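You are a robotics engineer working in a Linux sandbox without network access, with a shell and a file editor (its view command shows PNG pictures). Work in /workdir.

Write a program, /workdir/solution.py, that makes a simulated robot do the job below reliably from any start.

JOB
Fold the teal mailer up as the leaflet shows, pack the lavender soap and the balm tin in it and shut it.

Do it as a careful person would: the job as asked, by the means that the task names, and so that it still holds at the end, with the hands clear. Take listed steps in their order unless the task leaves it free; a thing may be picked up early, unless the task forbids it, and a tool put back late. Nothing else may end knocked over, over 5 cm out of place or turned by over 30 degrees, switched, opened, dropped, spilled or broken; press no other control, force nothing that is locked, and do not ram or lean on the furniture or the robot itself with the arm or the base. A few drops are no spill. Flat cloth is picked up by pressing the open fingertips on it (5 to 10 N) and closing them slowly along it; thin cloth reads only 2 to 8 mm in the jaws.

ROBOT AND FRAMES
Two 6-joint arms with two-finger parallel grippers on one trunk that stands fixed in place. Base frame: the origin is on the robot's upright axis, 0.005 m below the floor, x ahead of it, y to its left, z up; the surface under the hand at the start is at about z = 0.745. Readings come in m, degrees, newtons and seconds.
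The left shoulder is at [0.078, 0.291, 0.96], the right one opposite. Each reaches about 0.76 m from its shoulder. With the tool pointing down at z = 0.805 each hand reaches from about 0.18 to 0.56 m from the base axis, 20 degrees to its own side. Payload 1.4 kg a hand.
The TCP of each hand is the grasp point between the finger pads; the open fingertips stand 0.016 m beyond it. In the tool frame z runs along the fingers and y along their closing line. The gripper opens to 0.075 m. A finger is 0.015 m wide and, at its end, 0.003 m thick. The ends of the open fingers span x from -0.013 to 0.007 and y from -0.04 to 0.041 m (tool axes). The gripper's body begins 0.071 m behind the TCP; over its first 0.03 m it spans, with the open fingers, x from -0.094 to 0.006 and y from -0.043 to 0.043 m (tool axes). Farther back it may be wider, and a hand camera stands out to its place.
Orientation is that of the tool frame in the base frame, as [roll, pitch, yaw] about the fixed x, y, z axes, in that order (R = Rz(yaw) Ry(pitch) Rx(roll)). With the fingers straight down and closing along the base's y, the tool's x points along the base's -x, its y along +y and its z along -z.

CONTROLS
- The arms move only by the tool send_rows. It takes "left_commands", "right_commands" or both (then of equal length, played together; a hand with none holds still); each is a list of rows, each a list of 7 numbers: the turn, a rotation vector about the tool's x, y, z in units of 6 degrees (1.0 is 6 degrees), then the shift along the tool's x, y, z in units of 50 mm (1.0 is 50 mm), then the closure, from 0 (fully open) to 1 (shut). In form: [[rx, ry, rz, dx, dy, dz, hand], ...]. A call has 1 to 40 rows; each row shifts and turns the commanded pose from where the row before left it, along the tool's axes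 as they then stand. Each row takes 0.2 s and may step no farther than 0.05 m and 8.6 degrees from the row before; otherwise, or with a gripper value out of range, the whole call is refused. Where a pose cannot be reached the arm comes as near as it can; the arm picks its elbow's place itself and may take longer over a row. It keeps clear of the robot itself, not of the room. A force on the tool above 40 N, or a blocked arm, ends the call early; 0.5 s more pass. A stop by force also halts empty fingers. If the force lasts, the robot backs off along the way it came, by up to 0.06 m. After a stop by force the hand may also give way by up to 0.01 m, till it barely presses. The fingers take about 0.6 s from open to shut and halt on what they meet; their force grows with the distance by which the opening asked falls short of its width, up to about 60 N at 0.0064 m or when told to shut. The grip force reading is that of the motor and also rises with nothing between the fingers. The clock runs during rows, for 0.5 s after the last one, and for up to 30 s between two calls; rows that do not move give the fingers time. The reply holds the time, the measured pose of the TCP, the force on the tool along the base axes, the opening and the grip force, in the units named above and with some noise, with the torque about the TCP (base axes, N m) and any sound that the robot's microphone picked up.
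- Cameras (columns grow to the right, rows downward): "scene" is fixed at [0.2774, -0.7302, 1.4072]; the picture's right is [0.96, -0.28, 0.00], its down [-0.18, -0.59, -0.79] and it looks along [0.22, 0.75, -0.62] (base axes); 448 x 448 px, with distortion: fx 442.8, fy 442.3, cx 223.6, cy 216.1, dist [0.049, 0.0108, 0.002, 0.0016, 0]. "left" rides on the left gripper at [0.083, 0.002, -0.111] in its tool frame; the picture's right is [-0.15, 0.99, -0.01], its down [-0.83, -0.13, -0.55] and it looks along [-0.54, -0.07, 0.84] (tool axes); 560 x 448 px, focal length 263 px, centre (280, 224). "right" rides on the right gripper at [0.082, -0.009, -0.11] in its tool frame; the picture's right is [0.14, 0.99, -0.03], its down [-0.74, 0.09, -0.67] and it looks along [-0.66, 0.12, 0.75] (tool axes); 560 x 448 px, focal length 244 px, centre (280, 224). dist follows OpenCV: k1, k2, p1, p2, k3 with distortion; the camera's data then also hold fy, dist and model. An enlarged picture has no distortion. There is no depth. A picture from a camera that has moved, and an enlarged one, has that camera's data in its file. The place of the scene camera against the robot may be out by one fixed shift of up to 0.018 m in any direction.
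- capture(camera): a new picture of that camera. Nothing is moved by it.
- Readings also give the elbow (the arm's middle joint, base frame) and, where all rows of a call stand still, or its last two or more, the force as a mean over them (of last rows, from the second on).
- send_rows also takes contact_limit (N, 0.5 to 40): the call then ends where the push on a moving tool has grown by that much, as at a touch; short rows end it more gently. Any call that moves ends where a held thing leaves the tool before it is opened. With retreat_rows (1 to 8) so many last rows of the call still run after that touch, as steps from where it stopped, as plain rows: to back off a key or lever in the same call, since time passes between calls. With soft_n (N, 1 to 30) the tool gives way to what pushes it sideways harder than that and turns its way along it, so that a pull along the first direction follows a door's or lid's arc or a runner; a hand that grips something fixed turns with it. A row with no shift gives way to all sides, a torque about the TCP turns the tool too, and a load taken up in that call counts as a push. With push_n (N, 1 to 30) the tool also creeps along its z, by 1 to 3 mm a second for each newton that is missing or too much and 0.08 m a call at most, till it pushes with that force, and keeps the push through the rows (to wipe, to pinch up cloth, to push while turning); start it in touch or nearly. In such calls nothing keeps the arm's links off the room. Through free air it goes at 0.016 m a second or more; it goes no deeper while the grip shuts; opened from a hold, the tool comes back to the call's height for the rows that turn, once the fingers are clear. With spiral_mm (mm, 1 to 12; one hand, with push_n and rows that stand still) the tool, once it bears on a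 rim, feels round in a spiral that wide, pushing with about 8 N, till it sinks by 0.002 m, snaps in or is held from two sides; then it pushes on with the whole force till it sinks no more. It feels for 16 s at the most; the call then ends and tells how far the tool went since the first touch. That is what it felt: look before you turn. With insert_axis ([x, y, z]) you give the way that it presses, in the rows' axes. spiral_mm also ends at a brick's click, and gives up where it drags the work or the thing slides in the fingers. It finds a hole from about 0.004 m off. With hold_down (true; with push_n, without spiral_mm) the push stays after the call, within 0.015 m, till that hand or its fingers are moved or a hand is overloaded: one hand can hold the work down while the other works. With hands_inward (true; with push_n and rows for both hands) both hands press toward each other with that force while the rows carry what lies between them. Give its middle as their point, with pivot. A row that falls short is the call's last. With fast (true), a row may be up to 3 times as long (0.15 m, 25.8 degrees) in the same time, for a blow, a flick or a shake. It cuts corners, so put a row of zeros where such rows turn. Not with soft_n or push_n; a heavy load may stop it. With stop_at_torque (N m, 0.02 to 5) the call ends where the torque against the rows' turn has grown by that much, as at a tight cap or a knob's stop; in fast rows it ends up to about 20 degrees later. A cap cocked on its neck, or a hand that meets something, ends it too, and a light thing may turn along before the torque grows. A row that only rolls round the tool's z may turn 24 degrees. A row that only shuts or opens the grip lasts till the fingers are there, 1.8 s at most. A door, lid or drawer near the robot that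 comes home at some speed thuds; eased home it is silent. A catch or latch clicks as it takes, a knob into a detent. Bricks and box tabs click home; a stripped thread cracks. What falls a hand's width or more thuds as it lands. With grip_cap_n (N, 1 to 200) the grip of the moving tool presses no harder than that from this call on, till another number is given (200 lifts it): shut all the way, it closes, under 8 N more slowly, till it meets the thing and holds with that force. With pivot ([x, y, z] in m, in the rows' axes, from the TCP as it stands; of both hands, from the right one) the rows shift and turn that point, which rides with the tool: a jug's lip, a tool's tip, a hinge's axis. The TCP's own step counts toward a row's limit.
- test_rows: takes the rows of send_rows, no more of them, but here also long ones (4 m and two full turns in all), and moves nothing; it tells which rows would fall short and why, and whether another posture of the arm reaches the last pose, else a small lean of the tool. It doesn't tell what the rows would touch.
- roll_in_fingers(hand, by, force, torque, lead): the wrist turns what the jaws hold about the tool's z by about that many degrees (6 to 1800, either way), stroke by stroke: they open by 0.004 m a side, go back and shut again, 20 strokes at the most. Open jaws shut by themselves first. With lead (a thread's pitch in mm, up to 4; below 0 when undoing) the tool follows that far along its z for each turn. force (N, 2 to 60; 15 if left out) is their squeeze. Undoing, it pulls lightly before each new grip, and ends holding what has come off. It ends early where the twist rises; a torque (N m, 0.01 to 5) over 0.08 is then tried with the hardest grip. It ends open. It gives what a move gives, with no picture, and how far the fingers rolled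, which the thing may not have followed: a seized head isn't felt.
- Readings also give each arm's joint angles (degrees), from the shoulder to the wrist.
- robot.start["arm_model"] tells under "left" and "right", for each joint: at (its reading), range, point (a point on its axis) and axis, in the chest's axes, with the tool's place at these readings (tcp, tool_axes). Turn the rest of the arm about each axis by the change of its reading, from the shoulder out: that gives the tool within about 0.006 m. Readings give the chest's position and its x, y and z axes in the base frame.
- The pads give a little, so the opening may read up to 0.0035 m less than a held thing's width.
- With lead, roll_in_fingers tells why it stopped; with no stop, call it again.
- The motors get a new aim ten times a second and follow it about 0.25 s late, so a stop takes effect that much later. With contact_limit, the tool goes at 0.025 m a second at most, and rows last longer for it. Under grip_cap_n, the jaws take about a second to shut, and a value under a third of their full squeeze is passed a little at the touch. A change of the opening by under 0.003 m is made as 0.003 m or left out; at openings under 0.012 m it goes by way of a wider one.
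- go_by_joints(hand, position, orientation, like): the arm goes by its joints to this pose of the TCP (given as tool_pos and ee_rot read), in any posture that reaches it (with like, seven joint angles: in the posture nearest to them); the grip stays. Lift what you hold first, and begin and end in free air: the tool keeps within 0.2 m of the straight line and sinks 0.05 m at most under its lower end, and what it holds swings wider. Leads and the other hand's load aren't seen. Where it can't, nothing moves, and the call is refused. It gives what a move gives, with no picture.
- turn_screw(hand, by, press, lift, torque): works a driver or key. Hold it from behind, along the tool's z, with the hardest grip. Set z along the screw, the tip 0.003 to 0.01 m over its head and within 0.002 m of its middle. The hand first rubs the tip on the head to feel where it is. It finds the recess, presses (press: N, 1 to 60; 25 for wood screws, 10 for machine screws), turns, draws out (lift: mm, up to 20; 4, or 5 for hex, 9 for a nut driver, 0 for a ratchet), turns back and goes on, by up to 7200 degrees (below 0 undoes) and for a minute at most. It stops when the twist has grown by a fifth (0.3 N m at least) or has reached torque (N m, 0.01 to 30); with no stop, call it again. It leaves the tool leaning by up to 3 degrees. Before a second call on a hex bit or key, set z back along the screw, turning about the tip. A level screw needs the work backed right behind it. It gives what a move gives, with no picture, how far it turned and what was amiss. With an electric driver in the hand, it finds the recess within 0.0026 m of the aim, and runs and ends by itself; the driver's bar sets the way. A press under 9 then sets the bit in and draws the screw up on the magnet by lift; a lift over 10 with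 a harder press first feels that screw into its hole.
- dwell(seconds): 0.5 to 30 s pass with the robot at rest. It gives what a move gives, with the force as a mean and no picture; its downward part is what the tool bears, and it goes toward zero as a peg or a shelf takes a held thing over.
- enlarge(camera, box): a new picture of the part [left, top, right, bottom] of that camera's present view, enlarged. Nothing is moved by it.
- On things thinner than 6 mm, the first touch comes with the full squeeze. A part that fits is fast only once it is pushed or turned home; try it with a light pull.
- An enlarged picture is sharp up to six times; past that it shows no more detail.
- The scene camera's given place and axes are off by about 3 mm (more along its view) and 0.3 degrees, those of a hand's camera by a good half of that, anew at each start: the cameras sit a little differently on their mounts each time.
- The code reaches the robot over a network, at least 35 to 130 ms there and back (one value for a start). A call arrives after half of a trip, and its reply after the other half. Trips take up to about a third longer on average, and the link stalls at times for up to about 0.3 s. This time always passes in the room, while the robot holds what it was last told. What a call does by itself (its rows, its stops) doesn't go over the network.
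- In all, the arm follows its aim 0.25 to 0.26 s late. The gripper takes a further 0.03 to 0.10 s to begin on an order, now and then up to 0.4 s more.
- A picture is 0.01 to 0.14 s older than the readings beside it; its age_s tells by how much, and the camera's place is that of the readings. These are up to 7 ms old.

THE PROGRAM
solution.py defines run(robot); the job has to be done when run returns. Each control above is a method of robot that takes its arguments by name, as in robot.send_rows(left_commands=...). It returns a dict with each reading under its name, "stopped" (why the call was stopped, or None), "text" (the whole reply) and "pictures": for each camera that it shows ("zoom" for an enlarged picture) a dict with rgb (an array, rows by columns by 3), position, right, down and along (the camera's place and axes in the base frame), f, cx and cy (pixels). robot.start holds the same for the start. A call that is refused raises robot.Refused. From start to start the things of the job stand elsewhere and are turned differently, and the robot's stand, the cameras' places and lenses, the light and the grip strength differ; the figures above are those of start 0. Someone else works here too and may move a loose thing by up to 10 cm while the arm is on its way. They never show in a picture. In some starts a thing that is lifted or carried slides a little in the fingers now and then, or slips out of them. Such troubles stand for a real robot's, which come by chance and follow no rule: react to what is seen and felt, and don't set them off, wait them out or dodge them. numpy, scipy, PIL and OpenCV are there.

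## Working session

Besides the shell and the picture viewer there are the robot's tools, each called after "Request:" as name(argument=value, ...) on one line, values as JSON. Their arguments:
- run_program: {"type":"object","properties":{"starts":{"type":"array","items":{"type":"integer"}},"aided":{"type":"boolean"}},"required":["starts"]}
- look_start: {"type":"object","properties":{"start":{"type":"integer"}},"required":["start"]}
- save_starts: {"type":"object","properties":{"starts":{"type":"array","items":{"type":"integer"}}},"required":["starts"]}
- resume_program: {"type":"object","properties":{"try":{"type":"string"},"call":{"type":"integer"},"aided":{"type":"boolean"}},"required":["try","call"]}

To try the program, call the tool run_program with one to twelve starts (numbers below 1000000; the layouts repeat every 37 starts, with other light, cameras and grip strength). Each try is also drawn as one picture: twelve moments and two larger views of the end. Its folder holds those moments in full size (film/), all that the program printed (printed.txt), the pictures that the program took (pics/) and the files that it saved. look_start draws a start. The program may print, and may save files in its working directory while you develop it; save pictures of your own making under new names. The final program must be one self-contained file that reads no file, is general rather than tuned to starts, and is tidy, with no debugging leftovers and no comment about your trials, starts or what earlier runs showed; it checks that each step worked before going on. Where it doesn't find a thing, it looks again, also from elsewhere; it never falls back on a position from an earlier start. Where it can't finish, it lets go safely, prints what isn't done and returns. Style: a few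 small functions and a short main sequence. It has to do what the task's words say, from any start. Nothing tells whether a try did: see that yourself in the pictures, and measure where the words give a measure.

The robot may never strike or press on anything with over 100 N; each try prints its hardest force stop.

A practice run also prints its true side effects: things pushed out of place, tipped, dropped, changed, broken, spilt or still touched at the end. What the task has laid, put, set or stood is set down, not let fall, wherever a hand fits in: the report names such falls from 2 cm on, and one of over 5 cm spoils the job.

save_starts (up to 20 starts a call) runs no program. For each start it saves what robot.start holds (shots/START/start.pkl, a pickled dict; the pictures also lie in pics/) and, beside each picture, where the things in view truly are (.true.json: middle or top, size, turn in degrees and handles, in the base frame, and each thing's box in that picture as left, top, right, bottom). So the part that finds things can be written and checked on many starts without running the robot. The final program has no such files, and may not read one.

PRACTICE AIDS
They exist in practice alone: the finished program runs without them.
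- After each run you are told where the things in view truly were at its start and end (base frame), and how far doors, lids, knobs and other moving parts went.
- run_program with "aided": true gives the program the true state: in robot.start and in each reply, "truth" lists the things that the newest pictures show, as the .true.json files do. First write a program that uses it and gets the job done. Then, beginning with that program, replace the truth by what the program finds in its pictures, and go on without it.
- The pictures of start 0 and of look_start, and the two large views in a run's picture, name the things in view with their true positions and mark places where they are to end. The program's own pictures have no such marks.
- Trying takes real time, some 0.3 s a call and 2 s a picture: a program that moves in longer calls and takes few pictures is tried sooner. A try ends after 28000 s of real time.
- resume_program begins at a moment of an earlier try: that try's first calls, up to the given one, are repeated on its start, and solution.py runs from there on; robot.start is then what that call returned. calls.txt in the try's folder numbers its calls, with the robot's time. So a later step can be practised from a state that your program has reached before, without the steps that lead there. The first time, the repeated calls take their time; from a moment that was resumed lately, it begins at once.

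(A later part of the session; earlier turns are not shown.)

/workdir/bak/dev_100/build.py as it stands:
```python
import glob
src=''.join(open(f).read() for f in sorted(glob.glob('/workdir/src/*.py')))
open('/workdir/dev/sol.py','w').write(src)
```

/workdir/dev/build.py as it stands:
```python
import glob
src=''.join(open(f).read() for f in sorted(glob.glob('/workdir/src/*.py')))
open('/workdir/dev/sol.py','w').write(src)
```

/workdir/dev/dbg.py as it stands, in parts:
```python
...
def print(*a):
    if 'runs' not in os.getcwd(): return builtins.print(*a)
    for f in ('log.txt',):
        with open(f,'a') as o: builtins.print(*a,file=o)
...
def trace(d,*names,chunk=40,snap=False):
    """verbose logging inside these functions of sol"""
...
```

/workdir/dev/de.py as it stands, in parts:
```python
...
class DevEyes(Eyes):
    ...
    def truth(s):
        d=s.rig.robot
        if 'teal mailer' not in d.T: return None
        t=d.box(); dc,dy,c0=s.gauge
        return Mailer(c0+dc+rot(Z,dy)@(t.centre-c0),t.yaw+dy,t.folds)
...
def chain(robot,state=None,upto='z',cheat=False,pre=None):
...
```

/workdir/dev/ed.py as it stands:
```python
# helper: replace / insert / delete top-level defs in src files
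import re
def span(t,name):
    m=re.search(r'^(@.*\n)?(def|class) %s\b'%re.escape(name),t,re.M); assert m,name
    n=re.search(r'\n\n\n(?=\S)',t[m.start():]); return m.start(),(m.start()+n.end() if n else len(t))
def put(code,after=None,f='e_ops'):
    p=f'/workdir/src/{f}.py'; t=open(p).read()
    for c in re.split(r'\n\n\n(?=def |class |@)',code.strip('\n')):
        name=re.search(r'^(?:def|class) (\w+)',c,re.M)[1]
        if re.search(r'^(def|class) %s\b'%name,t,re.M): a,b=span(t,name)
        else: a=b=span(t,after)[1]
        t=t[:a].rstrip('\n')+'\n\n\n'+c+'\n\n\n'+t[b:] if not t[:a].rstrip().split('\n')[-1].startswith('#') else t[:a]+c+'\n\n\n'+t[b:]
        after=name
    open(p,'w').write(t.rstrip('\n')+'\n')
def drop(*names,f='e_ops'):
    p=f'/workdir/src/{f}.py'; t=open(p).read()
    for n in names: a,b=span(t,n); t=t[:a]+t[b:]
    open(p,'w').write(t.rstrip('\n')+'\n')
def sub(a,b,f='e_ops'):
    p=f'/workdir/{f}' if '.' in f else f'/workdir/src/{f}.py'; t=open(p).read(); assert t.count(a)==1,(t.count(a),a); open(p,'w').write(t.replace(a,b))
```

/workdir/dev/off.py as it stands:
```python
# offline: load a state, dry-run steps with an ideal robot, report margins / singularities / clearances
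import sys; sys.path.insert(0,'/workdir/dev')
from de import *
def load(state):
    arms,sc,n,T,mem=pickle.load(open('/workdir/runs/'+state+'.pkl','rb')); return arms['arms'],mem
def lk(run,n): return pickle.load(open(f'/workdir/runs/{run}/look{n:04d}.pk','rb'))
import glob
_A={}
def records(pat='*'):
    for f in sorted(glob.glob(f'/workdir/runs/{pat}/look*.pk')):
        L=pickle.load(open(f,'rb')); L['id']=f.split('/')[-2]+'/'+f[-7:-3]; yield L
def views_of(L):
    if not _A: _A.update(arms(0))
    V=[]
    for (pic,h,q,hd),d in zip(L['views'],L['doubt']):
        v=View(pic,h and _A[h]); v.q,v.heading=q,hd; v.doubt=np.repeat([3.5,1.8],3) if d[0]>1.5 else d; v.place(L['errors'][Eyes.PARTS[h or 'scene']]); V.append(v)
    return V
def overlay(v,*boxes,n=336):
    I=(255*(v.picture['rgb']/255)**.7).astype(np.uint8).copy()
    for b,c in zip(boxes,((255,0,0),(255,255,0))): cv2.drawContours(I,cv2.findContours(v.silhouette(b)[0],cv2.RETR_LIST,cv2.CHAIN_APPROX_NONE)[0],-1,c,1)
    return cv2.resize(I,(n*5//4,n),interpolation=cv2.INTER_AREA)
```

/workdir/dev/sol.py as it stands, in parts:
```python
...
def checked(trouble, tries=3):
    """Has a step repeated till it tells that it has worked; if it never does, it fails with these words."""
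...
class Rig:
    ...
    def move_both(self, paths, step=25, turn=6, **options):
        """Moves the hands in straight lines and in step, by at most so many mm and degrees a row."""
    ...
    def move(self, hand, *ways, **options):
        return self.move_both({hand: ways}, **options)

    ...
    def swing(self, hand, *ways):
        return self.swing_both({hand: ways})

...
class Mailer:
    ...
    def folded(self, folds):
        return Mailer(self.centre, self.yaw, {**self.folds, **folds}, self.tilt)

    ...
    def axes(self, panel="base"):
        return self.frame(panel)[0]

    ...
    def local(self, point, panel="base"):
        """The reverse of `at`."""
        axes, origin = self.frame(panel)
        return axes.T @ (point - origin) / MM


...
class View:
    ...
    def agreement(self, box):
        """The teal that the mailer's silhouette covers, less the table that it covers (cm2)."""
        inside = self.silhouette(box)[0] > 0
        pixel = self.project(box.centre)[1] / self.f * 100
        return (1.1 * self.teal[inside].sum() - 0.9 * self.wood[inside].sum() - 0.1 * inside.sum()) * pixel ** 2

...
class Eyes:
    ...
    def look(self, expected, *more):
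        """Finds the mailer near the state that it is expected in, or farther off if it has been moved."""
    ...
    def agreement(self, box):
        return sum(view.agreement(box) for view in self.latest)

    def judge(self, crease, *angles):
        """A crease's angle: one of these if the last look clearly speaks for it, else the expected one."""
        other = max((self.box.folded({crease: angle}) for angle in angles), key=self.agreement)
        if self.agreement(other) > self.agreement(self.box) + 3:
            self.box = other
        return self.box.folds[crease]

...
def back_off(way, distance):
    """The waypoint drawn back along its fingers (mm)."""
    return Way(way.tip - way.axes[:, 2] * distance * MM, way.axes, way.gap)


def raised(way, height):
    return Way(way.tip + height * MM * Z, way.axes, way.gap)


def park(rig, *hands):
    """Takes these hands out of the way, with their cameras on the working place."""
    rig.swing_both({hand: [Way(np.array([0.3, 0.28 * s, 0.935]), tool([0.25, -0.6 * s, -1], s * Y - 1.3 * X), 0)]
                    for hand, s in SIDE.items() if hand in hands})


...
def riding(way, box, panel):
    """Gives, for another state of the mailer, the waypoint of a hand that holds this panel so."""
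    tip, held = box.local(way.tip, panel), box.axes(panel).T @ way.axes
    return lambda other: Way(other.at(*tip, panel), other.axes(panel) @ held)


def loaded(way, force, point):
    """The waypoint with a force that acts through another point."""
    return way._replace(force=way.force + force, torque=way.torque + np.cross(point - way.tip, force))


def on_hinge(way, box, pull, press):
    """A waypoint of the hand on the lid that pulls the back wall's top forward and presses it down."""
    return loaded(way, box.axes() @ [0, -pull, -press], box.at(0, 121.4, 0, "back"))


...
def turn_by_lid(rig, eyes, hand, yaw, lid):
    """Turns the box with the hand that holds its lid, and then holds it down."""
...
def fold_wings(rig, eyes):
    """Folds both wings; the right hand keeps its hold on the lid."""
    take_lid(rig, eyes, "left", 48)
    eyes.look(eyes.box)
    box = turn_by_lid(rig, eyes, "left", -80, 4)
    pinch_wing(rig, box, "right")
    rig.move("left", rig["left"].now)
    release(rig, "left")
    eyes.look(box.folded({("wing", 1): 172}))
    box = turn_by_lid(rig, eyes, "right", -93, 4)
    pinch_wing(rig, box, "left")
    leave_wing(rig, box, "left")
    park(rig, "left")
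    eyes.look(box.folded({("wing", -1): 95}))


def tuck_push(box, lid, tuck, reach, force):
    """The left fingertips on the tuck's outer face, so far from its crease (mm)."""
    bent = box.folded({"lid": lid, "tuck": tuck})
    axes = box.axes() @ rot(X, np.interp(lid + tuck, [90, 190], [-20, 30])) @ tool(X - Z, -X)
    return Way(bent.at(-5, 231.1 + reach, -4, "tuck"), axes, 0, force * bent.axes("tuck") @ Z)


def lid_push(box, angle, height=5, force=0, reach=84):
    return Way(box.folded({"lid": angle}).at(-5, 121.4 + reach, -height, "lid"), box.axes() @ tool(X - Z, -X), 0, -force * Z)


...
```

Request:
run_program(starts=[45,48,42,40], aided=true)

```text
start 45: the program ran to its end; ended at 686 s after 527 calls; force stops 0; side effects: none; picture: runs/119_start45/film.png
truly, at the start (base frame, m): teal mailer middle [0.469, -0.003, 0.738], turned -131.0 degrees; lavender soap middle [0.368, -0.319, 0.748], turned 37.0 degrees; teal mailer inside top [0.472, -0.005, 0.74], turned -131.0 degrees; balm tin middle [0.411, 0.317, 0.746], turned -84.0 degrees; teal mailer right inner wall middle [0.343, -0.147, 0.738], turned to 0.0 degrees (shut 90.0, open 0.0); teal mailer right wall top middle [0.366, -0.121, 0.738], turned to 0.0 degrees (shut 90.0, open 0.0); teal mailer right outer wall middle [0.39, -0.094, 0.738], turned to -0.0 degrees (shut 90.0, open 0.0); teal mailer right back ear middle [0.463, -0.143, 0.738], turned to 0.0 degrees (shut 90.0, open 0.0); teal mailer right front ear middle [0.331, -0.028, 0.738], turned to -0.0 degrees (shut 90.0, open 0.0); teal mailer right lid wing middle [0.536, -0.195, 0.738], turned to 0.0 degrees (shut 90.0, open 0.0); teal mailer back wall middle [0.536, -0.061, 0.738], turned to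 -0.0 degrees (shut 90.0, open 0.0); teal mailer front wall middle [0.402, 0.056, 0.738], turned to 0.0 degrees (shut 90.0, open 0.0); teal mailer left front ear middle [0.475, 0.138, 0.738], turned to -0.0 degrees (shut 90.0, open 0.0); teal mailer lid middle [0.602, -0.119, 0.738], turned to -0.0 degrees (shut 90.0, open 0.0); teal mailer left outer wall middle [0.549, 0.089, 0.738], turned to -0.0 degrees (shut 90.0, open 0.0); teal mailer left back ear middle [0.607, 0.023, 0.738], turned to 0.0 degrees (shut 90.0, open 0.0)
truly, at the end (base frame, m): teal mailer middle [0.395, -0.005, 0.738], turned -71.0 degrees; teal mailer left wall top middle [0.367, 0.075, 0.803], turned to 90.4 degrees (shut 90.0, open 0.0); teal mailer left outer wall middle [0.366, 0.079, 0.771], turned to 89.6 degrees (shut 90.0, open 0.0); teal mailer left inner wall middle [0.368, 0.072, 0.771], turned to 89.0 degrees (shut 90.0, open 0.0); teal mailer right wall top middle [0.423, -0.086, 0.804], turned to 85.5 degrees (shut 90.0, open 0.0); teal mailer right outer wall middle [0.424, -0.089, 0.771], turned to 89.6 degrees (shut 90.0, open 0.0); teal mailer right inner wall middle [0.422, -0.082, 0.772], turned to 93.9 degrees (shut 90.0, open 0.0); teal mailer right lid wing middle [0.419, -0.072, 0.778], turned to 103.2 degrees (shut 90.0, open 0.0); teal mailer front wall middle [0.341, -0.024, 0.77], turned to 89.2 degrees (shut 90.0, open 0.0); teal mailer lid middle [0.395, -0.005, 0.801], turned to 91.3 degrees (shut 90.0, open 0.0); teal mailer back wall middle [0.448, 0.013, 0.771], turned to 91.1 degrees (shut 90.0, open 0.0)
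truly, parts that move: teal mailer right inner wall turns from 90 (shut) to 0 (open) degrees: 0 at the start, 0 to 109.8 on the way, 93.9 at the end; teal mailer right wall top turns from 90 (shut) to 0 (open) degrees: 0 at the start, 0 to 98.9 on the way, 85.5 at the end; teal mailer right outer wall turns from 90 (shut) to 0 (open) degrees: -0 at the start, -1 to 90.4 on the way, 89.6 at the end; teal mailer right back ear turns from 90 (shut) to 0 (open) degrees: 0 at the start, -1.2 to 172 on the way, 89.5 at the end; teal mailer right front ear turns from 90 (shut) to 0 (open) degrees: -0 at the start, -1.2 to 172 on the way, 89.5 at the end; teal mailer right lid wing turns from 90 (shut) to 0 (open) degrees: 0 at the start, 0 to 172 on the way, 103.2 at the end; teal mailer back wall turns from 90 (shut) to 0 (open) degrees: -0 at the start, -1 to 107.7 on the way, 91.1 at the end; teal mailer front wall turns from 90 (shut) to 0 (open) degrees: 0 at the start, 0 to 92.4 on the way, 89.2 at the end

start 48: the program ran to its end; ended at 717 s after 541 calls; force stops 0; side effects: none; picture: runs/119_start48/film.png
truly, at the start (base frame, m): teal mailer middle [0.345, -0.018, 0.74], turned -104.0 degrees; lavender soap middle [0.251, -0.329, 0.75], turned 178.0 degrees; teal mailer inside top [0.349, -0.019, 0.741], turned -104.0 degrees; balm tin middle [0.483, 0.165, 0.748], turned -169.0 degrees; teal mailer right wall top middle [0.307, -0.17, 0.74], turned to 0.0 degrees (shut 90.0, open 0.0); teal mailer right inner wall middle [0.299, -0.205, 0.74], turned to 0.0 degrees (shut 90.0, open 0.0); teal mailer right outer wall middle [0.316, -0.136, 0.74], turned to -0.0 degrees (shut 90.0, open 0.0); teal mailer right back ear middle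 [0.404, -0.146, 0.74], turned to 0.0 degrees (shut 90.0, open 0.0); teal mailer right front ear middle [0.233, -0.104, 0.74], turned to -0.0 degrees (shut 90.0, open 0.0); teal mailer right lid wing middle [0.492, -0.159, 0.74], turned to 0.0 degrees (shut 90.0, open 0.0); teal mailer back wall middle [0.432, -0.04, 0.74], turned to -0.0 degrees (shut 90.0, open 0.0); teal mailer front wall middle [0.259, 0.003, 0.74], turned to 0.0 degrees (shut 90.0, open 0.0); teal mailer lid middle [0.516, -0.061, 0.74], turned to -0.0 degrees (shut 90.0, open 0.0); teal mailer tuck flap middle [0.598, -0.081, 0.74], turned to -0.0 degrees (shut 90.0, open 0.0); teal mailer left back ear middle [0.457, 0.068, 0.74], turned to 0.0 degrees (shut 90.0, open 0.0); teal mailer left outer wall middle [0.374, 0.099, 0.74], turned to -0.0 degrees (shut 90.0, open 0.0)
truly, at the end (base frame, m): teal mailer middle [0.385, -0.011, 0.74], turned -69.0 degrees; lavender soap middle [0.382, 0.019, 0.753], turned -157.0 degrees; balm tin middle [0.389, -0.039, 0.751], turned -154.0 degrees; teal mailer left wall top middle [0.354, 0.069, 0.805], turned to 88.4 degrees (shut 90.0, open 0.0); teal mailer left lid wing middle [0.355, 0.059, 0.82], turned to 93.4 degrees (shut 90.0, open 0.0); teal mailer tuck flap middle [0.331, -0.031, 0.884], turned to 14.1 degrees (shut 90.0, open 0.0); teal mailer right lid wing middle [0.408, -0.078, 0.82], turned to 103.3 degrees (shut 90.0, open 0.0); teal mailer right wall top middle [0.415, -0.09, 0.805], turned to 89.9 degrees (shut 90.0, open 0.0); teal mailer right front ear middle [0.386, -0.102, 0.771], turned to 89.5 degrees (shut 90.0, open 0.0); teal mailer left outer wall middle [0.353, 0.072, 0.772], turned to 89.6 degrees (shut 90.0, open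 0.0); teal mailer left inner wall middle [0.356, 0.065, 0.773], turned to 90.9 degrees (shut 90.0, open 0.0); teal mailer right outer wall middle [0.417, -0.093, 0.772], turned to 89.6 degrees (shut 90.0, open 0.0); teal mailer right inner wall middle [0.414, -0.087, 0.773], turned to 89.5 degrees (shut 90.0, open 0.0); teal mailer front wall middle [0.332, -0.031, 0.772], turned to 89.5 degrees (shut 90.0, open 0.0); teal mailer lid middle [0.396, -0.006, 0.839], turned to 50.7 degrees (shut 90.0, open 0.0); teal mailer back wall middle [0.437, 0.009, 0.772], turned to 91.2 degrees (shut 90.0, open 0.0)
truly, parts that move: teal mailer right wall top turns from 90 (shut) to 0 (open) degrees: 0 at the start, 0 to 99.5 on the way, 89.9 at the end; teal mailer right inner wall turns from 90 (shut) to 0 (open) degrees: 0 at the start, 0 to 109.8 on the way, 89.5 at the end; teal mailer right outer wall turns from 90 (shut) to 0 (open) degrees: -0 at the start, -0 to 90.4 on the way, 89.6 at the end; teal mailer right back ear turns from 90 (shut) to 0 (open) degrees: 0 at the start, -1.3 to 172 on the way, 89.5 at the end; teal mailer right front ear turns from 90 (shut) to 0 (open) degrees: -0 at the start, -1.2 to 172 on the way, 89.5 at the end; teal mailer right lid wing turns from 90 (shut) to 0 (open) degrees: 0 at the start, 0 to 172 on the way, 103.3 at the end; teal mailer back wall turns from 90 (shut) to 0 (open) degrees: -0 at the start, -0.6 to 111.3 on the way, 91.2 at the end; teal mailer front wall turns from 90 (shut) to 0 (open) degrees: 0 at the start, 0 to 92.4 on the way, 89.5 at the end

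start 42: the program ran to its end; ended at 725 s after 532 calls; force stops 0; side effects: none; picture: runs/119_start42/film.png
truly, at the start (base frame, m): teal mailer middle [0.439, 0.145, 0.733], turned -132.0 degrees; lavender soap middle [0.411, -0.209, 0.742], turned -79.0 degrees; teal mailer inside top [0.442, 0.142, 0.734], turned -132.0 degrees; balm tin middle [0.281, 0.329, 0.741], turned -24.0 degrees; teal mailer right inner wall middle [0.31, 0.003, 0.733], turned to 0.0 degrees (shut 90.0, open 0.0); teal mailer right wall top middle [0.333, 0.029, 0.733], turned to 0.0 degrees (shut 90.0, open 0.0); teal mailer front wall middle [0.374, 0.204, 0.733], turned to 0.0 degrees (shut 90.0, open 0.0); teal mailer left front ear middle [0.449, 0.285, 0.733], turned to -0.0 degrees (shut 90.0, open 0.0); teal mailer right outer wall middle [0.358, 0.055, 0.733], turned to -0.0 degrees (shut 90.0, open 0.0); teal mailer right front ear middle [0.3, 0.123, 0.733], turned to -0.0 degrees (shut 90.0, open 0.0); teal mailer right back ear middle [0.43, 0.004, 0.733], turned to 0.0 degrees (shut 90.0, open 0.0); teal mailer left outer wall middle [0.521, 0.234, 0.733], turned to -0.0 degrees (shut 90.0, open 0.0); teal mailer left wall top middle [0.545, 0.26, 0.733], turned to 0.0 degrees (shut 90.0, open 0.0); teal mailer right lid wing middle [0.501, -0.049, 0.733], turned to 0.0 degrees (shut 90.0, open 0.0); teal mailer left inner wall middle [0.569, 0.286, 0.733], turned to 0.0 degrees (shut 90.0, open 0.0); teal mailer back wall middle [0.505, 0.084, 0.733], turned to -0.0 degrees (shut 90.0, open 0.0)
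truly, at the end (base frame, m): teal mailer middle [0.382, -0.001, 0.733], turned -67.0 degrees; teal mailer left wall top middle [0.349, 0.077, 0.798], turned to 87.4 degrees (shut 90.0, open 0.0); teal mailer right wall top middle [0.415, -0.08, 0.798], turned to 89.9 degrees (shut 90.0, open 0.0); teal mailer left outer wall middle [0.348, 0.081, 0.766], turned to 89.6 degrees (shut 90.0, open 0.0); teal mailer left inner wall middle [0.351, 0.074, 0.766], turned to 92.0 degrees (shut 90.0, open 0.0); teal mailer right outer wall middle [0.416, -0.083, 0.766], turned to 89.6 degrees (shut 90.0, open 0.0); teal mailer right inner wall middle [0.413, -0.076, 0.766], turned to 89.5 degrees (shut 90.0, open 0.0); teal mailer front wall middle [0.329, -0.023, 0.765], turned to 89.2 degrees (shut 90.0, open 0.0); teal mailer tuck flap middle [0.332, -0.022, 0.764], turned to 88.3 degrees (shut 90.0, open 0.0); teal mailer lid middle [0.382, -0.001, 0.796], turned to 91.3 degrees (shut 90.0, open 0.0)
truly, parts that move: teal mailer right inner wall turns from 90 (shut) to 0 (open) degrees: 0 at the start, 0 to 105.3 on the way, 89.5 at the end; teal mailer right wall top turns from 90 (shut) to 0 (open) degrees: 0 at the start, 0 to 99.1 on the way, 89.9 at the end; teal mailer front wall turns from 90 (shut) to 0 (open) degrees: 0 at the start, 0 to 92.4 on the way, 89.2 at the end; teal mailer left front ear turns from 90 (shut) to 0 (open) degrees: -0 at the start, -1.2 to 172 on the way, 89.5 at the end; teal mailer right outer wall turns from 90 (shut) to 0 (open) degrees: -0 at the start, -0 to 90.4 on the way, 89.6 at the end; teal mailer right front ear turns from 90 (shut) to 0 (open) degrees: -0 at the start, -1.2 to 172 on the way, 89.5 at the end; teal mailer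 right back ear turns from 90 (shut) to 0 (open) degrees: 0 at the start, -1.2 to 172 on the way, 89.5 at the end; teal mailer left outer wall turns from 90 (shut) to 0 (open) degrees: -0 at the start, -0 to 90.4 on the way, 89.6 at the end

start 40: the program ran to its end; ended at 709 s after 535 calls; force stops 0; side effects: none; picture: runs/119_start40/film.png
truly, at the start (base frame, m): teal mailer middle [0.251, 0.115, 0.749], turned -98.0 degrees; lavender soap middle [0.388, -0.111, 0.758], turned -10.0 degrees; teal mailer inside top [0.255, 0.114, 0.75], turned -98.0 degrees; balm tin middle [0.396, 0.421, 0.756], turned 158.0 degrees; teal mailer right outer wall middle [0.235, -0.005, 0.749], turned to -0.0 degrees (shut 90.0, open 0.0); teal mailer right back ear middle [0.323, -0.006, 0.749], turned to 0.0 degrees (shut 90.0, open 0.0); teal mailer right wall top middle [0.23, -0.041, 0.749], turned to 0.0 degrees (shut 90.0, open 0.0); teal mailer back wall middle [0.339, 0.103, 0.749], turned to -0.0 degrees (shut 90.0, open 0.0); teal mailer right inner wall middle [0.225, -0.076, 0.749], turned to 0.0 degrees (shut 90.0, open 0.0); teal mailer right front ear middle [0.149, 0.018, 0.749], turned to -0.0 degrees (shut 90.0, open 0.0); teal mailer front wall middle [0.163, 0.127, 0.749], turned to 0.0 degrees (shut 90.0, open 0.0); teal mailer right lid wing middle [0.412, -0.009, 0.749], turned to 0.0 degrees (shut 90.0, open 0.0); teal mailer lid middle [0.426, 0.091, 0.749], turned to -0.0 degrees (shut 90.0, open 0.0); teal mailer left back ear middle [0.353, 0.212, 0.749], turned to 0.0 degrees (shut 90.0, open 0.0); teal mailer left outer wall middle [0.267, 0.235, 0.749], turned to -0.0 degrees (shut 90.0, open 0.0); teal mailer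 left front ear middle [0.179, 0.236, 0.749], turned to -0.0 degrees (shut 90.0, open 0.0)
truly, at the end (base frame, m): teal mailer middle [0.385, 0.0, 0.749], turned -69.0 degrees; teal mailer left wall top middle [0.354, 0.079, 0.814], turned to 84.6 degrees (shut 90.0, open 0.0); teal mailer left outer wall middle [0.352, 0.082, 0.781], turned to 89.6 degrees (shut 90.0, open 0.0); teal mailer right wall top middle [0.416, -0.079, 0.814], turned to 89.4 degrees (shut 90.0, open 0.0); teal mailer left inner wall middle [0.355, 0.076, 0.782], turned to 94.7 degrees (shut 90.0, open 0.0); teal mailer left front ear middle [0.324, 0.068, 0.78], turned to 89.5 degrees (shut 90.0, open 0.0); teal mailer left lid wing middle [0.358, 0.071, 0.787], turned to 93.2 degrees (shut 90.0, open 0.0); teal mailer right outer wall middle [0.417, -0.082, 0.781], turned to 89.6 degrees (shut 90.0, open 0.0); teal mailer right inner wall middle [0.415, -0.076, 0.782], turned to 90.0 degrees (shut 90.0, open 0.0); teal mailer right lid wing middle [0.412, -0.066, 0.788], turned to 103.3 degrees (shut 90.0, open 0.0); teal mailer front wall middle [0.332, -0.021, 0.781], turned to 89.2 degrees (shut 90.0, open 0.0); teal mailer tuck flap middle [0.335, -0.02, 0.78], turned to 88.4 degrees (shut 90.0, open 0.0); teal mailer lid middle [0.385, 0.0, 0.811], turned to 91.3 degrees (shut 90.0, open 0.0); teal mailer back wall middle [0.437, 0.02, 0.781], turned to 91.2 degrees (shut 90.0, open 0.0); leaflet middle [0.714, 0.237, 0.88], turned -89.0 degrees
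truly, parts that move: teal mailer right outer wall turns from 90 (shut) to 0 (open) degrees: -0 at the start, -0.1 to 90.4 on the way, 89.6 at the end; teal mailer right back ear turns from 90 (shut) to 0 (open) degrees: 0 at the start, -1.3 to 172 on the way, 89.5 at the end; teal mailer right wall top turns from 90 (shut) to 0 (open) degrees: 0 at the start, 0 to 99.1 on the way, 89.4 at the end; teal mailer back wall turns from 90 (shut) to 0 (open) degrees: -0 at the start, -0.5 to 108.1 on the way, 91.2 at the end; teal mailer right inner wall turns from 90 (shut) to 0 (open) degrees: 0 at the start, 0 to 108.5 on the way, 90 at the end; teal mailer right front ear turns from 90 (shut) to 0 (open) degrees: -0 at the start, -1.2 to 172 on the way, 89.5 at the end; teal mailer front wall turns from 90 (shut) to 0 (open) degrees: 0 at the start, 0 to 92.4 on the way, 89.2 at the end; teal mailer right lid wing turns from 90 (shut) to 0 (open) degrees: 0 at the start, 0 to 172 on the way, 103.3 at the end
```

```bash
cd /workdir && dev/sm 4 | cut -c1-260
```

```text
=== 119_start40  a141 b177 c201 d264(F86 B85) e349** f401 g454 h502 i519 j534 J  -13, -33 -14, -20 -14, -33 -12, -18
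 # 340 {'stopped': 'stopped in row 10 (left hand): the held thing left the tool', 'heard': 'click, click'}
END [534] press_lid box[385 0 749] y-68 soap[-39 1 12] tin[25 0 10] F89 B91 L91 T88 w+103 t-85 i-95 w-93 
=== 119_start42  a141 b177 c202 d267(F88 B88)** e344** f403 g451 h499 i516 j531 J  -5, -23 -14, -20 -10, -22 -6, -10
[437] pack box[361 9 733] y-89 soap[-26 11 12] F89 B89 L-3 | d[-0.2 1.5 0. ] dy0.0 B87/89 L5/-3 t-90/87
[504] turn_by_lid box[390 4 733] y-70 soap[-27 13 12] tin[28 3 11] F90 B90 w+172 w-95 | d[1.6 6.1 0. ] dy1.3 L4/1 t-90/87
END [531] press_lid box[382 -1 733] y-67 soap[-27 8 12] tin[28 -1 11] F89 B91 L91 T88 w+103 w-95 
=== 119_start45 ? a149 b185 c209 d275(F86 B89)** e340** f395 g447 h494 i511 j526 J  -11, -24 -10, -14 -6, -21 -9, -13
 # 42 {'stopped': 'stopped in row 1 (right hand): the held thing left the tool'}
END [526] press_lid box[395 -5 738] y-71 soap[-38 -3 13] tin[23 0 11] F89 B91 L91 T88 w+103 w-93 
=== 119_start48  a145 b181 c206 d271(F88 B88)** e348** f408 g461 h508 i525 J  -8, -22 -14, -20 -7, -22 -11, -16
 # 381 {'stopped': 'stopped in row 1 (right hand): the held thing left the tool'}
[513] turn_by_lid box[396 -6 740] y-72 soap[-29 11 13] tin[26 -3 11] F90 B90 L2 w+172 w-94 | d[-0.5 5.3 0. ] dy0.7 
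[525] tuck_in box[390 -7 740] y-69 soap[-28 8 13] tin[27 -7 11] F90 B91 L74 T18 w+172 w-93 | d[-0.5 -2.6 0. ] dy-0.7 F87/90 T104/18
[533] press_lid box[386 -10 740] y-69 soap[-28 8 13] F90 B91 L46 T18 w+103 w-93 | d[-0.9 0.5 0. ] dy0.0 B84/91 L56/46 T104/18
[540] press_lid box[385 -11 740] y-69 soap[-29 8 13] tin[28 -6 11] F90 B91 L51 T14 w+103 w-93 | d[-0.4 1.1 0. ] dy-0.1 B89/91 L56/51 T90/14
EXC Failure('the lid does not stay shut') ['<lambda>:59', 'press_lid:1498', 'require:26']
[540] exc box[385 -11 740] y-69 l[-301 28 193] e[1 3 -2] f[0 -1 -1] g0.0 r[219 -178 196] e[-1 -2 1] f[0 -1 -2] g0.0 soap[-29 8 13] tin[28 -6 11] F90 B91 L51 T14 w+103 i
```

```bash
cd /workdir
cp -r src bak/src_119; dev/lg 4 h | cut -c1-220; for r in 40 45; do grep -A1 "fold_side\|leave_side" runs/119_start$r/log.txt | cut -c1-200; done
```

```text
=== 119_start40
<h 502>
[507] turn_by_lid box[393 5 749] y-70 soap[-38 4 12] tin[25 3 10] F90 B91 L2 w+172 t-85 i-95 w-93 | d[2.5 2.4 0. ] dy1.1 t-90/85 i-90/95
[512] tuck_in box[392 4 749] y-70 soap[-38 1 12] tin[24 0 10] F90 B91 L38 w+172 t-85 i-95 w-93 | d[2.9 0.5 0. ] dy0.5 t-90/85 i-90/95
[519] tuck_in box[391 3 749] y-69 soap[-38 2 12] tin[25 0 10] F89 B91 L74 T102 w+172 t-85 i-95 w-93 | d[ 0.6 -0.3 0. ] dy0.2 t-90/85 i-90/95 <i 519>
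[527] press_lid box[389 1 749] y-69 soap[-39 2 12] tin[25 0 10] F89 B91 L70 T103 w+103 t-85 i-95 w-93 | d[-0.2 0.9 0. ] dy0.3 t-90/85 i-90/95
[534] press_lid box[385 0 749] y-68 soap[-39 1 12] tin[25 0 10] F89 B91 L91 T88 w+103 t-85 i-95 w-93 | d[1.4 0.9 0. ] dy0.1 L85/91 t-90/85 i-90/95 <j 534>
=== 119_start42
<h 499>
[504] turn_by_lid box[390 4 733] y-70 soap[-27 13 12] tin[28 3 11] F90 B90 w+172 w-95 | d[1.6 6.1 0. ] dy1.3 L4/1 t-90/87
[509] tuck_in box[390 4 733] y-70 soap[-27 9 12] tin[28 -2 11] F90 B91 L36 w+172 w-95 | d[4.4 2. 0. ] dy0.7 B94/91 L33/36 t-90/87
[516] tuck_in box[389 3 733] y-70 soap[-27 9 12] tin[27 -1 11] F90 B91 L74 T102 w+172 w-95 | d[ 0.7 -0. 0. ] dy0.2 t-90/87 <i 516>
[524] press_lid box[386 0 733] y-69 soap[-27 8 12] tin[28 -2 11] F90 B91 L70 T104 w+103 w-95 | d[0.2 0.1 0. ] dy-0.1 t-90/87
[531] press_lid box[382 -1 733] y-67 soap[-27 8 12] tin[28 -1 11] F89 B91 L91 T88 w+103 w-95 | d[1.9 0.9 0. ] dy0.1 L85/91 t-90/87 <j 531>
=== 119_start45
<h 494>
[499] turn_by_lid box[401 -1 738] y-72 soap[-37 -2 13] tin[24 2 11] F90 B90 L2 t+83 i+96 w+172 w-93 | d[1.7 1.5 0. ] dy0.8 t+90/83 i+90/96
[504] tuck_in box[401 -1 738] y-72 soap[-38 -3 13] tin[24 0 11] F90 B91 L37 t+83 i+96 w+172 w-93 | d[ 3.5 -0.3 0. ] dy0.3 L33/37 t+90/83 i+90/96
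[511] tuck_in box[400 -1 738] y-72 soap[-38 -2 13] tin[24 0 11] F88 B90 L75 T100 t+83 i+96 w+172 w-93 | d[ 2.1 -1.4 0. ] dy-0.6 T104/100 t+90/83 i+90/96 <i 511>
[519] press_lid box[399 -3 738] y-72 soap[-39 -2 13] tin[23 1 11] F89 B91 L70 T103 t+86 i+94 w+103 w-93 | d[-0.9 0.8 0. ] dy-0.1 t+90/86 i+90/94
[526] press_lid box[395 -5 738] y-71 soap[-38 -3 13] tin[23 0 11] F89 B91 L91 T88 t+86 i+94 w+103 w-93 | d[0.9 0.6 0. ] dy-0.2 L86/91 t+90/86 i+90/94 <j 526>
=== 119_start48
<h 508>
[513] turn_by_lid box[396 -6 740] y-72 soap[-29 11 13] tin[26 -3 11] F90 B90 L2 w+172 w-94 | d[-0.5 5.3 0. ] dy0.7 
[518] tuck_in box[396 -6 740] y-72 soap[-29 5 13] tin[27 -9 11] F90 B90 L37 w+172 w-94 | d[0.7 0.2 0. ] dy0.7 
[525] tuck_in box[390 -7 740] y-69 soap[-28 8 13] tin[27 -7 11] F90 B91 L74 T18 w+172 w-93 | d[-0.5 -2.6 0. ] dy-0.7 F87/90 T104/18 <i 525>
[533] press_lid box[386 -10 740] y-69 soap[-28 8 13] F90 B91 L46 T18 w+103 w-93 | d[-0.9 0.5 0. ] dy0.0 B84/91 L56/46 T104/18
[540] press_lid box[385 -11 740] y-69 soap[-29 8 13] tin[28 -6 11] F90 B91 L51 T14 w+103 w-93 | d[-0.4 1.1 0. ] dy-0.1 B89/91 L56/51 T90/14
EXC Failure('the lid does not stay shut') ['<lambda>:59', 'press_lid:1498', 'require:26']
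[540] exc box[385 -11 740] y-69 l[-301 28 193] e[1 3 -2] f[0 -1 -1] g0.0 r[219 -178 196] e[-1 -2 1] f[0 -1 -2] g0.0 soap[-29 8 13] tin[28 -6 11] F90 B91 L51 T14 w+103 w-93
[349] fold_side box[379 3 749] y-88 t0 F86 B85 fe+90 be+90 fe-90 be-90 o-90 t-85 i-96
      look d[0.5 0.9 0. ] dy0.2 F90/86 t-90/85 i-90/96
--
[358] leave_side box[379 3 749] y-88 t0 F87 B86 fe+84 be+90 fe-90 be-90 o-90 t-85 i-95
      look d[-0.1 1.2 0. ] dy0.1 fe+90/84 t-90/85 i-90/95
--
[385] fold_side box[381 4 749] y-87 t0 F87 B89 fe+90 be+90 o+90 t+90 i+90 fe-90 be-90 o-90 t-85 i-95
      look d[0.2 1.2 0. ] dy0.0 t-90/85 i-90/95
[401] leave_side box[382 6 749] y-86 t0 F89 B89 fe+90 be+90 o+90 t+89 i+90 fe-90 be-90 o-90 t-85 i-95
      look d[1.3 1.9 0. ] dy0.4 t-90/85 i-90/95
[340] fold_side box[379 -6 739] y-91 t0 F86 B89 L-3 fe+91 be+90 fe-90 be-90 o-90 t-90 i-90
      look d[-0.4 -0. -1. ] dy-0.3 
--
[349] leave_side box[379 -6 738] y-91 t0 F87 B89 L-3 fe+83 be+90 fe-90 be-90 o-90 t-90 i-90
      look d[-1.4 0.9 0. ] dy-0.4 fe+90/83
--
[379] fold_side box[379 -5 738] y-91 t0 F87 B88 L-3 fe+90 be+90 o+90 t+82 i+98 fe-90 be-90 o-90 t-90 i-90
      look d[0.4 0.6 0. ] dy-0.2 t+90/82 i+90/98
[395] leave_side box[380 -7 738] y-92 t0 F89 B89 L-2 fe+90 be+90 o+90 t+83 i+96 fe-90 be-90 o-90 t-91 i-89
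      look d[-0. 1.5 0. ] dy-0.1 L1/-2 t+90/83 i+90/96
```

```bash
cd /workdir && cat > solution.py <<'E'
import sys; sys.path.insert(0,'/workdir/dev')
from de import *
def run(robot):
    def pre(d):
        trace(d,'tuck_in',chunk=3)
        def hook():
            b=d.eyes.truth(); a=d.rig['left']
            if np.linalg.norm(a.now.tip-b.at(0,260,0,'tuck'))<.07: print('     tuck-frame tip',(b.local(a.now.tip,'tuck')-[0,231.1,0]).round(),'aim',(b.local(a.aim.tip,'tuck')-[0,231.1,0]).round())
        d.hook=hook
    d=chain(robot,'119_start48/h',upto='i',pre=pre)
E
```

```text
(no output)
```

Request:
resume_program(try="119_start48", call=508, aided=true)

```text
start 48: the program ran to its end; ended at 708 s after 38 calls; force stops 0; side effects: gift lid is still touched; gift right dust is still touched; picture: runs/120_start48/film.png
truly, at the start (base frame, m): teal mailer middle [0.345, -0.018, 0.74], turned -104.0 degrees; lavender soap middle [0.251, -0.329, 0.75], turned 178.0 degrees; teal mailer inside top [0.349, -0.019, 0.741], turned -104.0 degrees; balm tin middle [0.483, 0.165, 0.748], turned -169.0 degrees; teal mailer right wall top middle [0.307, -0.17, 0.74], turned to 0.0 degrees (shut 90.0, open 0.0); teal mailer right inner wall middle [0.299, -0.205, 0.74], turned to 0.0 degrees (shut 90.0, open 0.0); teal mailer right outer wall middle [0.316, -0.136, 0.74], turned to -0.0 degrees (shut 90.0, open 0.0); teal mailer right back ear middle [0.404, -0.146, 0.74], turned to 0.0 degrees (shut 90.0, open 0.0); teal mailer right front ear middle [0.233, -0.104, 0.74], turned to -0.0 degrees (shut 90.0, open 0.0); teal mailer right lid wing middle [0.492, -0.159, 0.74], turned to 0.0 degrees (shut 90.0, open 0.0); teal mailer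 back wall middle [0.432, -0.04, 0.74], turned to -0.0 degrees (shut 90.0, open 0.0); teal mailer front wall middle [0.259, 0.003, 0.74], turned to 0.0 degrees (shut 90.0, open 0.0); teal mailer lid middle [0.516, -0.061, 0.74], turned to -0.0 degrees (shut 90.0, open 0.0); teal mailer tuck flap middle [0.598, -0.081, 0.74], turned to -0.0 degrees (shut 90.0, open 0.0); teal mailer left back ear middle [0.457, 0.068, 0.74], turned to 0.0 degrees (shut 90.0, open 0.0); teal mailer left outer wall middle [0.374, 0.099, 0.74], turned to -0.0 degrees (shut 90.0, open 0.0)
truly, at the end (base frame, m): teal mailer middle [0.397, -0.007, 0.74], turned -71.0 degrees; teal mailer right lid wing middle [0.415, -0.057, 0.817], turned to 172.0 degrees (shut 90.0, open 0.0); teal mailer right wall top middle [0.424, -0.087, 0.805], turned to 89.9 degrees (shut 90.0, open 0.0); teal mailer lid middle [0.399, -0.006, 0.82], turned to 73.0 degrees (shut 90.0, open 0.0); teal mailer right front ear middle [0.394, -0.098, 0.771], turned to 89.5 degrees (shut 90.0, open 0.0); teal mailer right outer wall middle [0.425, -0.091, 0.772], turned to 89.6 degrees (shut 90.0, open 0.0); teal mailer tuck flap middle [0.348, -0.024, 0.806], turned to 102.3 degrees (shut 90.0, open 0.0); teal mailer left lid wing middle [0.368, 0.063, 0.797], turned to 93.5 degrees (shut 90.0, open 0.0); teal mailer front wall middle [0.343, -0.025, 0.772], turned to 89.4 degrees (shut 90.0, open 0.0); teal mailer left wall top middle [0.369, 0.074, 0.805], turned to 88.4 degrees (shut 90.0, open 0.0); teal mailer back wall middle [0.45, 0.011, 0.772], turned to 91.1 degrees (shut 90.0, open 0.0); teal mailer left inner wall middle [0.37, 0.07, 0.773], turned to 90.9 degrees (shut 90.0, open 0.0); teal mailer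 left outer wall middle [0.368, 0.077, 0.772], turned to 89.6 degrees (shut 90.0, open 0.0); leaflet middle [0.752, -0.083, 0.871], turned -87.0 degrees
truly, parts that move: teal mailer right wall top turns from 90 (shut) to 0 (open) degrees: 0 at the start, 0 to 99.5 on the way, 89.9 at the end; teal mailer right inner wall turns from 90 (shut) to 0 (open) degrees: 0 at the start, 0 to 109.8 on the way, 89.5 at the end; teal mailer right outer wall turns from 90 (shut) to 0 (open) degrees: -0 at the start, -0 to 90.4 on the way, 89.6 at the end; teal mailer right back ear turns from 90 (shut) to 0 (open) degrees: 0 at the start, -1.3 to 172 on the way, 89.5 at the end; teal mailer right front ear turns from 90 (shut) to 0 (open) degrees: -0 at the start, -1.2 to 172 on the way, 89.5 at the end; teal mailer right lid wing turns from 90 (shut) to 0 (open) degrees: 0 at the start, 0 to 172 on the way, 172 at the end; teal mailer back wall turns from 90 (shut) to 0 (open) degrees: -0 at the start, -0.6 to 111.3 on the way, 91.1 at the end; teal mailer front wall turns from 90 (shut) to 0 (open) degrees: 0 at the start, 0 to 92.4 on the way, 89.4 at the end
```

```bash
cd /workdir && dev/lg 1 | sed 's/soap\[[^]]*\]//; s/tin\[[^]]*\]//' | cut -c1-200
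```

```text
=== 120_start48
> tuck_in
[513] . box[392 -4 740] y-88 r[47 50 122] e[13 -15 2] f[0 -1 1] g5.6   F90 B91 L2 w+172 w-94
[514] . box[395 -4 740] y-80 r[47 51 122] e[6 -5 2] f[-1 -1 0] g5.6   F90 B91 L2 w+172 w-94
[515] . box[400 -5 740] y-72 r[47 52 121] e[1 7 1] f[-1 -2 1] g5.6   F90 B91 L2 w+172 w-94
[518] turn_by_lid box[397 -7 740] y-71   F90 B91 L2 w+172 w-94 | d[-0.8 3.6 0. ] dy0.8 
[519] . box[397 -7 740] y-71 r[49 54 118] e[2 -2 -3] f[2 2 11] g5.6   F90 B91 L2 w+172 w-94
[520] . box[397 -7 740] y-71 r[49 35 116] e[2 14 12] f[1 0 9] g5.6   F90 B91 L17 w+172 w-94
[521] . box[397 -7 740] y-71 r[49 20 109] e[2 -1 6] f[2 -2 12] g5.6   F90 B91 L31 w+172 w-94
[522] . box[397 -7 740] y-71 r[48 15 106] e[1 -5 2] f[3 -3 10] g5.6   F90 B90 L38 w+172 w-94
[525] tuck_in box[397 -7 740] y-71   F90 B90 L38 w+172 w-94 | d[0.7 0.6 0. ] dy0.5 
[526] . box[397 -7 740] y-71 l[-221 21 211] e[-156 36 -29] f[0 -2 0] g0.0   F90 B90 L38 w+172 w-94
[527] . box[397 -7 740] y-71 l[-128 10 227] e[-62 25 -13] f[-1 -2 -2] g0.0   F90 B90 L38 w+172 w-94
[528] . box[397 -7 740] y-71 l[-64 -16 238] e[2 -1 -2] f[-1 -1 -1] g0.0   F90 B90 L38 w+172 w-94
[529] . box[397 -7 740] y-71 l[-25 -32 197] e[-17 1 10] f[0 0 0] g0.0   F90 B90 L38 w+172 w-94
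 tuck-frame tip [-21. 54. -15.] aim [-4. 47. -8.]
[530] . box[397 -7 740] y-71 l[-10 -35 183] e[-1 -2 -4] f[0 1 0] g0.0   F90 B90 L38 T2 w+172 w-94
 tuck-frame tip [-5. 46. -5.] aim [-4. 47. -9.]
[531] . box[397 -7 740] y-71 l[-7 -41 180] e[1 20 103] f[2 2 0] g0.0 r[48 12 103] e[0 15 29] f[1 -1 9] g5.6   F90 B90 L41 T2 w+172 w-94
 tuck-frame tip [-3. 46. -7.] aim [ -4. -15. 78.]
[532] . box[397 -7 740] y-71 l[-9 -57 168] e[0 3 92] f[2 3 4] g0.0 r[49 11 102] e[0 14 28] f[1 -3 3] g5.6   F90 B90 L43 T16 w+172 w-94
 tuck-frame tip [-4. 50. -5.] aim [-4. 6. 76.]
[533] . box[397 -7 740] y-71 l[-9 -60 155] e[-1 0 78] f[-1 1 6] g0.0 r[48 10 103] e[0 13 28] f[0 0 2] g5.9   F90 B91 L43 T31 w+172 w-94
 tuck-frame tip [-5. 46. -4.] aim [-4. 25. 71.]
[534] . box[397 -7 740] y-71 l[-10 -66 131] e[-2 -5 54] f[1 0 4] g0.0 r[48 10 103] e[0 12 28] f[0 1 3] g5.9   F90 B91 L44 T63 w+172 w-94
 tuck-frame tip [-6. 48. -7.] aim [-4. 59. 46.]
[535] . box[397 -7 740] y-71 l[-11 -56 113] e[-3 5 36] f[1 -1 3] g0.0 r[47 9 102] e[-1 11 28] f[0 1 4] g5.9   F90 B91 L44 T88 w+172 w-94
 tuck-frame tip [-6. 45. -7.] aim [-4. 73. 17.]
[536] . box[397 -7 740] y-71 l[-12 -42 100] e[-3 18 23] f[1 -2 3] g0.0 r[47 8 102] e[-1 11 27] f[0 2 6] g5.9   F90 B91 L44 T111 w+172 w-94
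 tuck-frame tip [-7. 45. -6.] aim [ -4. 74. -13.]
[537] . box[397 -7 740] y-71 l[-11 -30 90] e[-3 31 14] f[-1 -4 2] g0.0 r[46 6 99] e[-2 8 24] f[0 3 8] g5.9   F90 B91 L46 T130 w+172 w-94
 tuck-frame tip [-7. 44. -6.] aim [ -4. 60. -36.]
[538] . box[397 -7 740] y-71 l[-13 -42 72] e[-5 18 -5] f[0 -3 -1] g0.0 r[46 -5 86] e[-2 -2 11] f[1 2 11] g5.9   F90 B91 L60 T120 w+172 w-94
 tuck-frame tip [-8. 41. -6.] aim [ -4. 35. -24.]
[539] . box[397 -7 740] y-71 l[-15 -53 65] e[-6 7 -11] f[1 0 0] g0.0 r[47 -8 74] e[-1 -5 -1] f[2 0 9] g5.9   F89 B91 L73 T106 w+172 w-94
 tuck-frame tip [-10. 25. -7.] aim [ -4. 14. -14.]
[540] . box[397 -7 740] y-71 l[-9 -59 75] e[-1 2 -1] f[0 -1 0] g0.0 r[48 -7 74] e[-1 -5 -1] f[1 0 8] g5.9   F89 B91 L73 T102 w+172 w-94
 tuck-frame tip [ -5. 16. -11.] aim [ -4. 15. -13.]
[541] . box[397 -7 740] y-71 l[-8 -30 122] e[1 -19 7] f[-2 0 0] g0.0   F89 B91 L73 T102 w+172 w-94
 tuck-frame tip [ -3. -34. 15.] aim [ -4. -28. 34.]
[542] . box[397 -7 740] y-71 l[-12 -7 112] e[-3 4 -4] f[-3 -1 0] g0.0   F89 B91 L73 T102 w+172 w-94
 tuck-frame tip [ -7. -25. 38.] aim [ -4. -28. 34.]
[545] tuck_in box[397 -7 740] y-71   F89 B91 L73 T102 w+172 w-94 | d[-0.2 -2.8 0. ] dy-0.5 <i 545>
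```

```bash
cd /workdir && dev/py - <<'E'
from off import *
pics=[]
for pat in ('112*','114*','119*'):
  for L in records(pat):
    if L['who']=='tuck_in' and L['expected'].folds['tuck']>0:
        V=views_of(L); t=L['truth']; b=t.folded({'tuck':104})
        print(L['id'],round(t.folds['lid']),round(t.folds['tuck']),[[round(v.agreement(b.folded({'tuck':a}))-v.agreement(b)) for a in (70,45,20)] for v in V])
        if L['id'][:11] in('119_start48','119_start45'): pics.append(np.hstack([overlay(v,t) for v in V]))
from PIL import Image
Image.fromarray(np.vstack(pics)).save('tmp/t.png')
E
```

```text
112_start11/0497 73 102 [[-2, -9, -10], [-2, -12, -33], [0, 0, 0]]
112_start12/0481 71 103 [[-13, -25, -33], [-3, -20, -42], [-1, -1, -1]]
112_start13/0486 76 100 [[-31, -52, -62], [-1, -11, -32], [0, -1, -2]]
112_start14/0493 75 101 [[0, -3, 0], [-2, -15, -36], [-2, -2, -3]]
112_start15/0500 74 102 [[-5, -13, -13], [-3, -18, -41], [-2, -3, -3]]
112_start8/0511 73 102 [[-18, -38, -50], [-2, -17, -40], [-1, -1, -1]]
114_start16/0483 74 101 [[-16, -32, -39], [-1, -22, -44], [0, 1, 1]]
114_start17/0499 72 102 [[-21, -43, -56], [-2, -14, -39], [0, -1, -1]]
114_start18/0495 75 101 [[0, -1, -1], [1, -14, -30], [0, 0, 0]]
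114_start19/0508 75 101 [[-2, -10, -6], [-2, -16, -35], [-2, -2, -3]]
114_start4/0495 72 102 [[-34, -59, -67], [-2, -13, -30], [0, -1, -1]]
114_start9/0538 74 102 [[-7, -17, -20], [-3, -15, -39], [0, -1, -1]]
119_start40/0519 74 102 [[-25, -46, -50], [-1, -20, -41], [-1, -2, -2]]
119_start42/0516 74 102 [[-24, -41, -51], [-1, -20, -38], [-1, -1, -1]]
119_start45/0511 75 100 [[-3, -8, -9], [0, -11, -27], [0, -1, -1]]
119_start48/0525 74 18 [[2, 3, 10], [-2, 7, 40], [0, 0, 0]]
```

View /workdir/tmp/t.png

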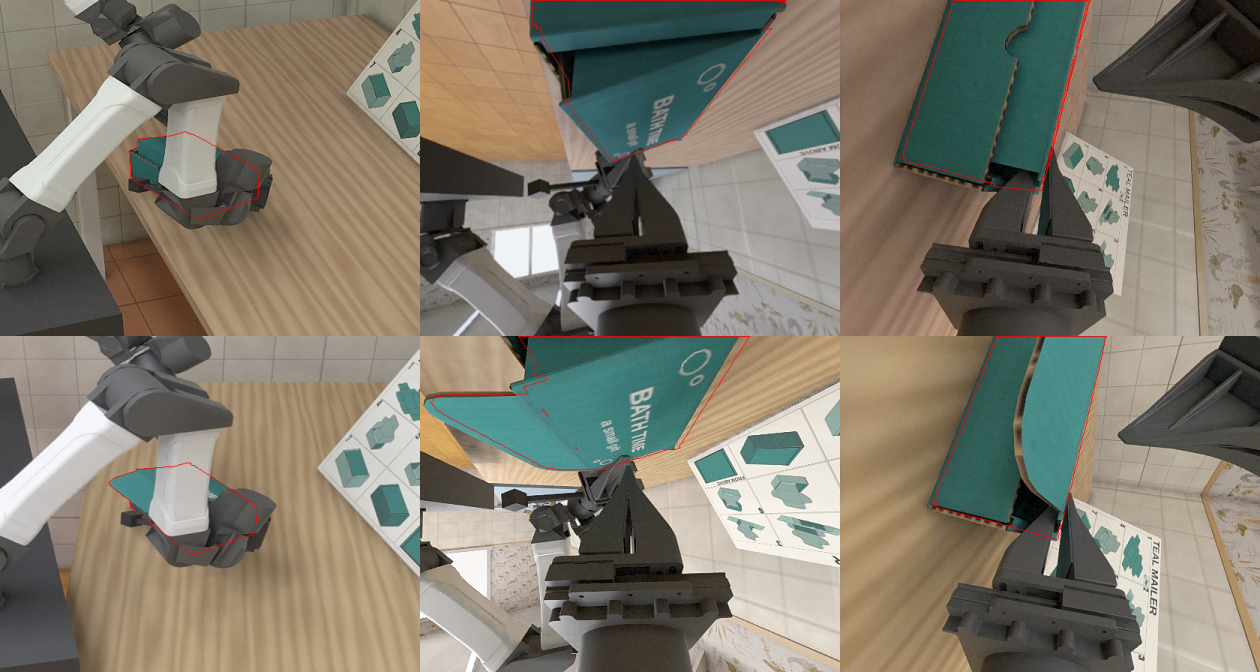

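```bash
cd /workdir && dev/py - <<'E'
from ed import *
put('''@checked("the tuck does not go in behind the front wall", 4)
def tuck_in(rig, eyes):
    """Folds the tuck and lowers the lid till the tuck is behind the front wall."""
    def hold(angle):
        return on_hinge(grip(box.folded({"lid": angle}))._replace(torque=0.2 * box.axes() @ X), box, 0, 8)

    box = eyes.box
    grip = riding(rig["right"].now, box, "lid")
    rig.move("right", hold(box.folds["lid"] / 2 + 20), hold(40), step=8)
    box = eyes.look(box.folded({"lid": 40}))
    grip = riding(rig["right"].now, box, "lid")
    stages = [(40, angle, 43 + angle / 40, 5 * (angle > 0)) for angle in range(-15, 121, 15)]
    stages += [(46, 124, 46, 4.5), (52, 122, 42, 4.5), (58, 120, 36, 4.5), (64, 114, 30, 4), (69, 106, 24, 2), (69, 80, 24, 0)]
    arc = [tuck_push(box, *stage) for stage in stages]
    rig.swing("left", back_off(arc[0], 80))
    rig.move("left", arc[0])
    rig.move_both({"left": arc, "right": [loaded(hold(stage[0]), -way.force, way.tip) for stage, way in zip(stages, arc)]},
                  step=5)
    rig.move("left", raised(arc[-1], 50), lid_push(box, 69, 30))
    eyes.look(box.folded({"lid": 69, "tuck": 104}))
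    if eyes.judge("tuck", 55, 35, 15, 0) == 104:
        return True
    rig.move("left", back_off(rig["left"].aim, 110))
    park(rig, "left")
''')
sub('''    eyes.look(box.folded({("wing", -1): 95}))
''','''    eyes.look(box.folded({("wing", -1): 95}))
    turn_by_lid(rig, eyes, "right", -68, 4)
''','e_ops')
E
python3 dev/build.py; grep -n -B3 "^def tuck_in" dev/sol.py
cat > solution.py <<'E'
import sys; sys.path.insert(0,'/workdir/dev')
from de import *
def run(robot):
    def pre(d):
        sol.turn_by_lid(d.rig,d.eyes,"right",-68,4)
        f=sol.tuck_push; n=[0]
        def w(box,lid,tuck,reach,force):
            n[0]+=1; return f(box,lid,tuck,reach+(12 if n[0]<=16 and lid==40 else 0),force)
        sol.tuck_push=w
    d=chain(robot,'119_start48/h',pre=pre)
E
```

```text
1460-
1461-
1462-@checked("the tuck does not go in behind the front wall", 4)
1463:def tuck_in(rig, eyes):
```

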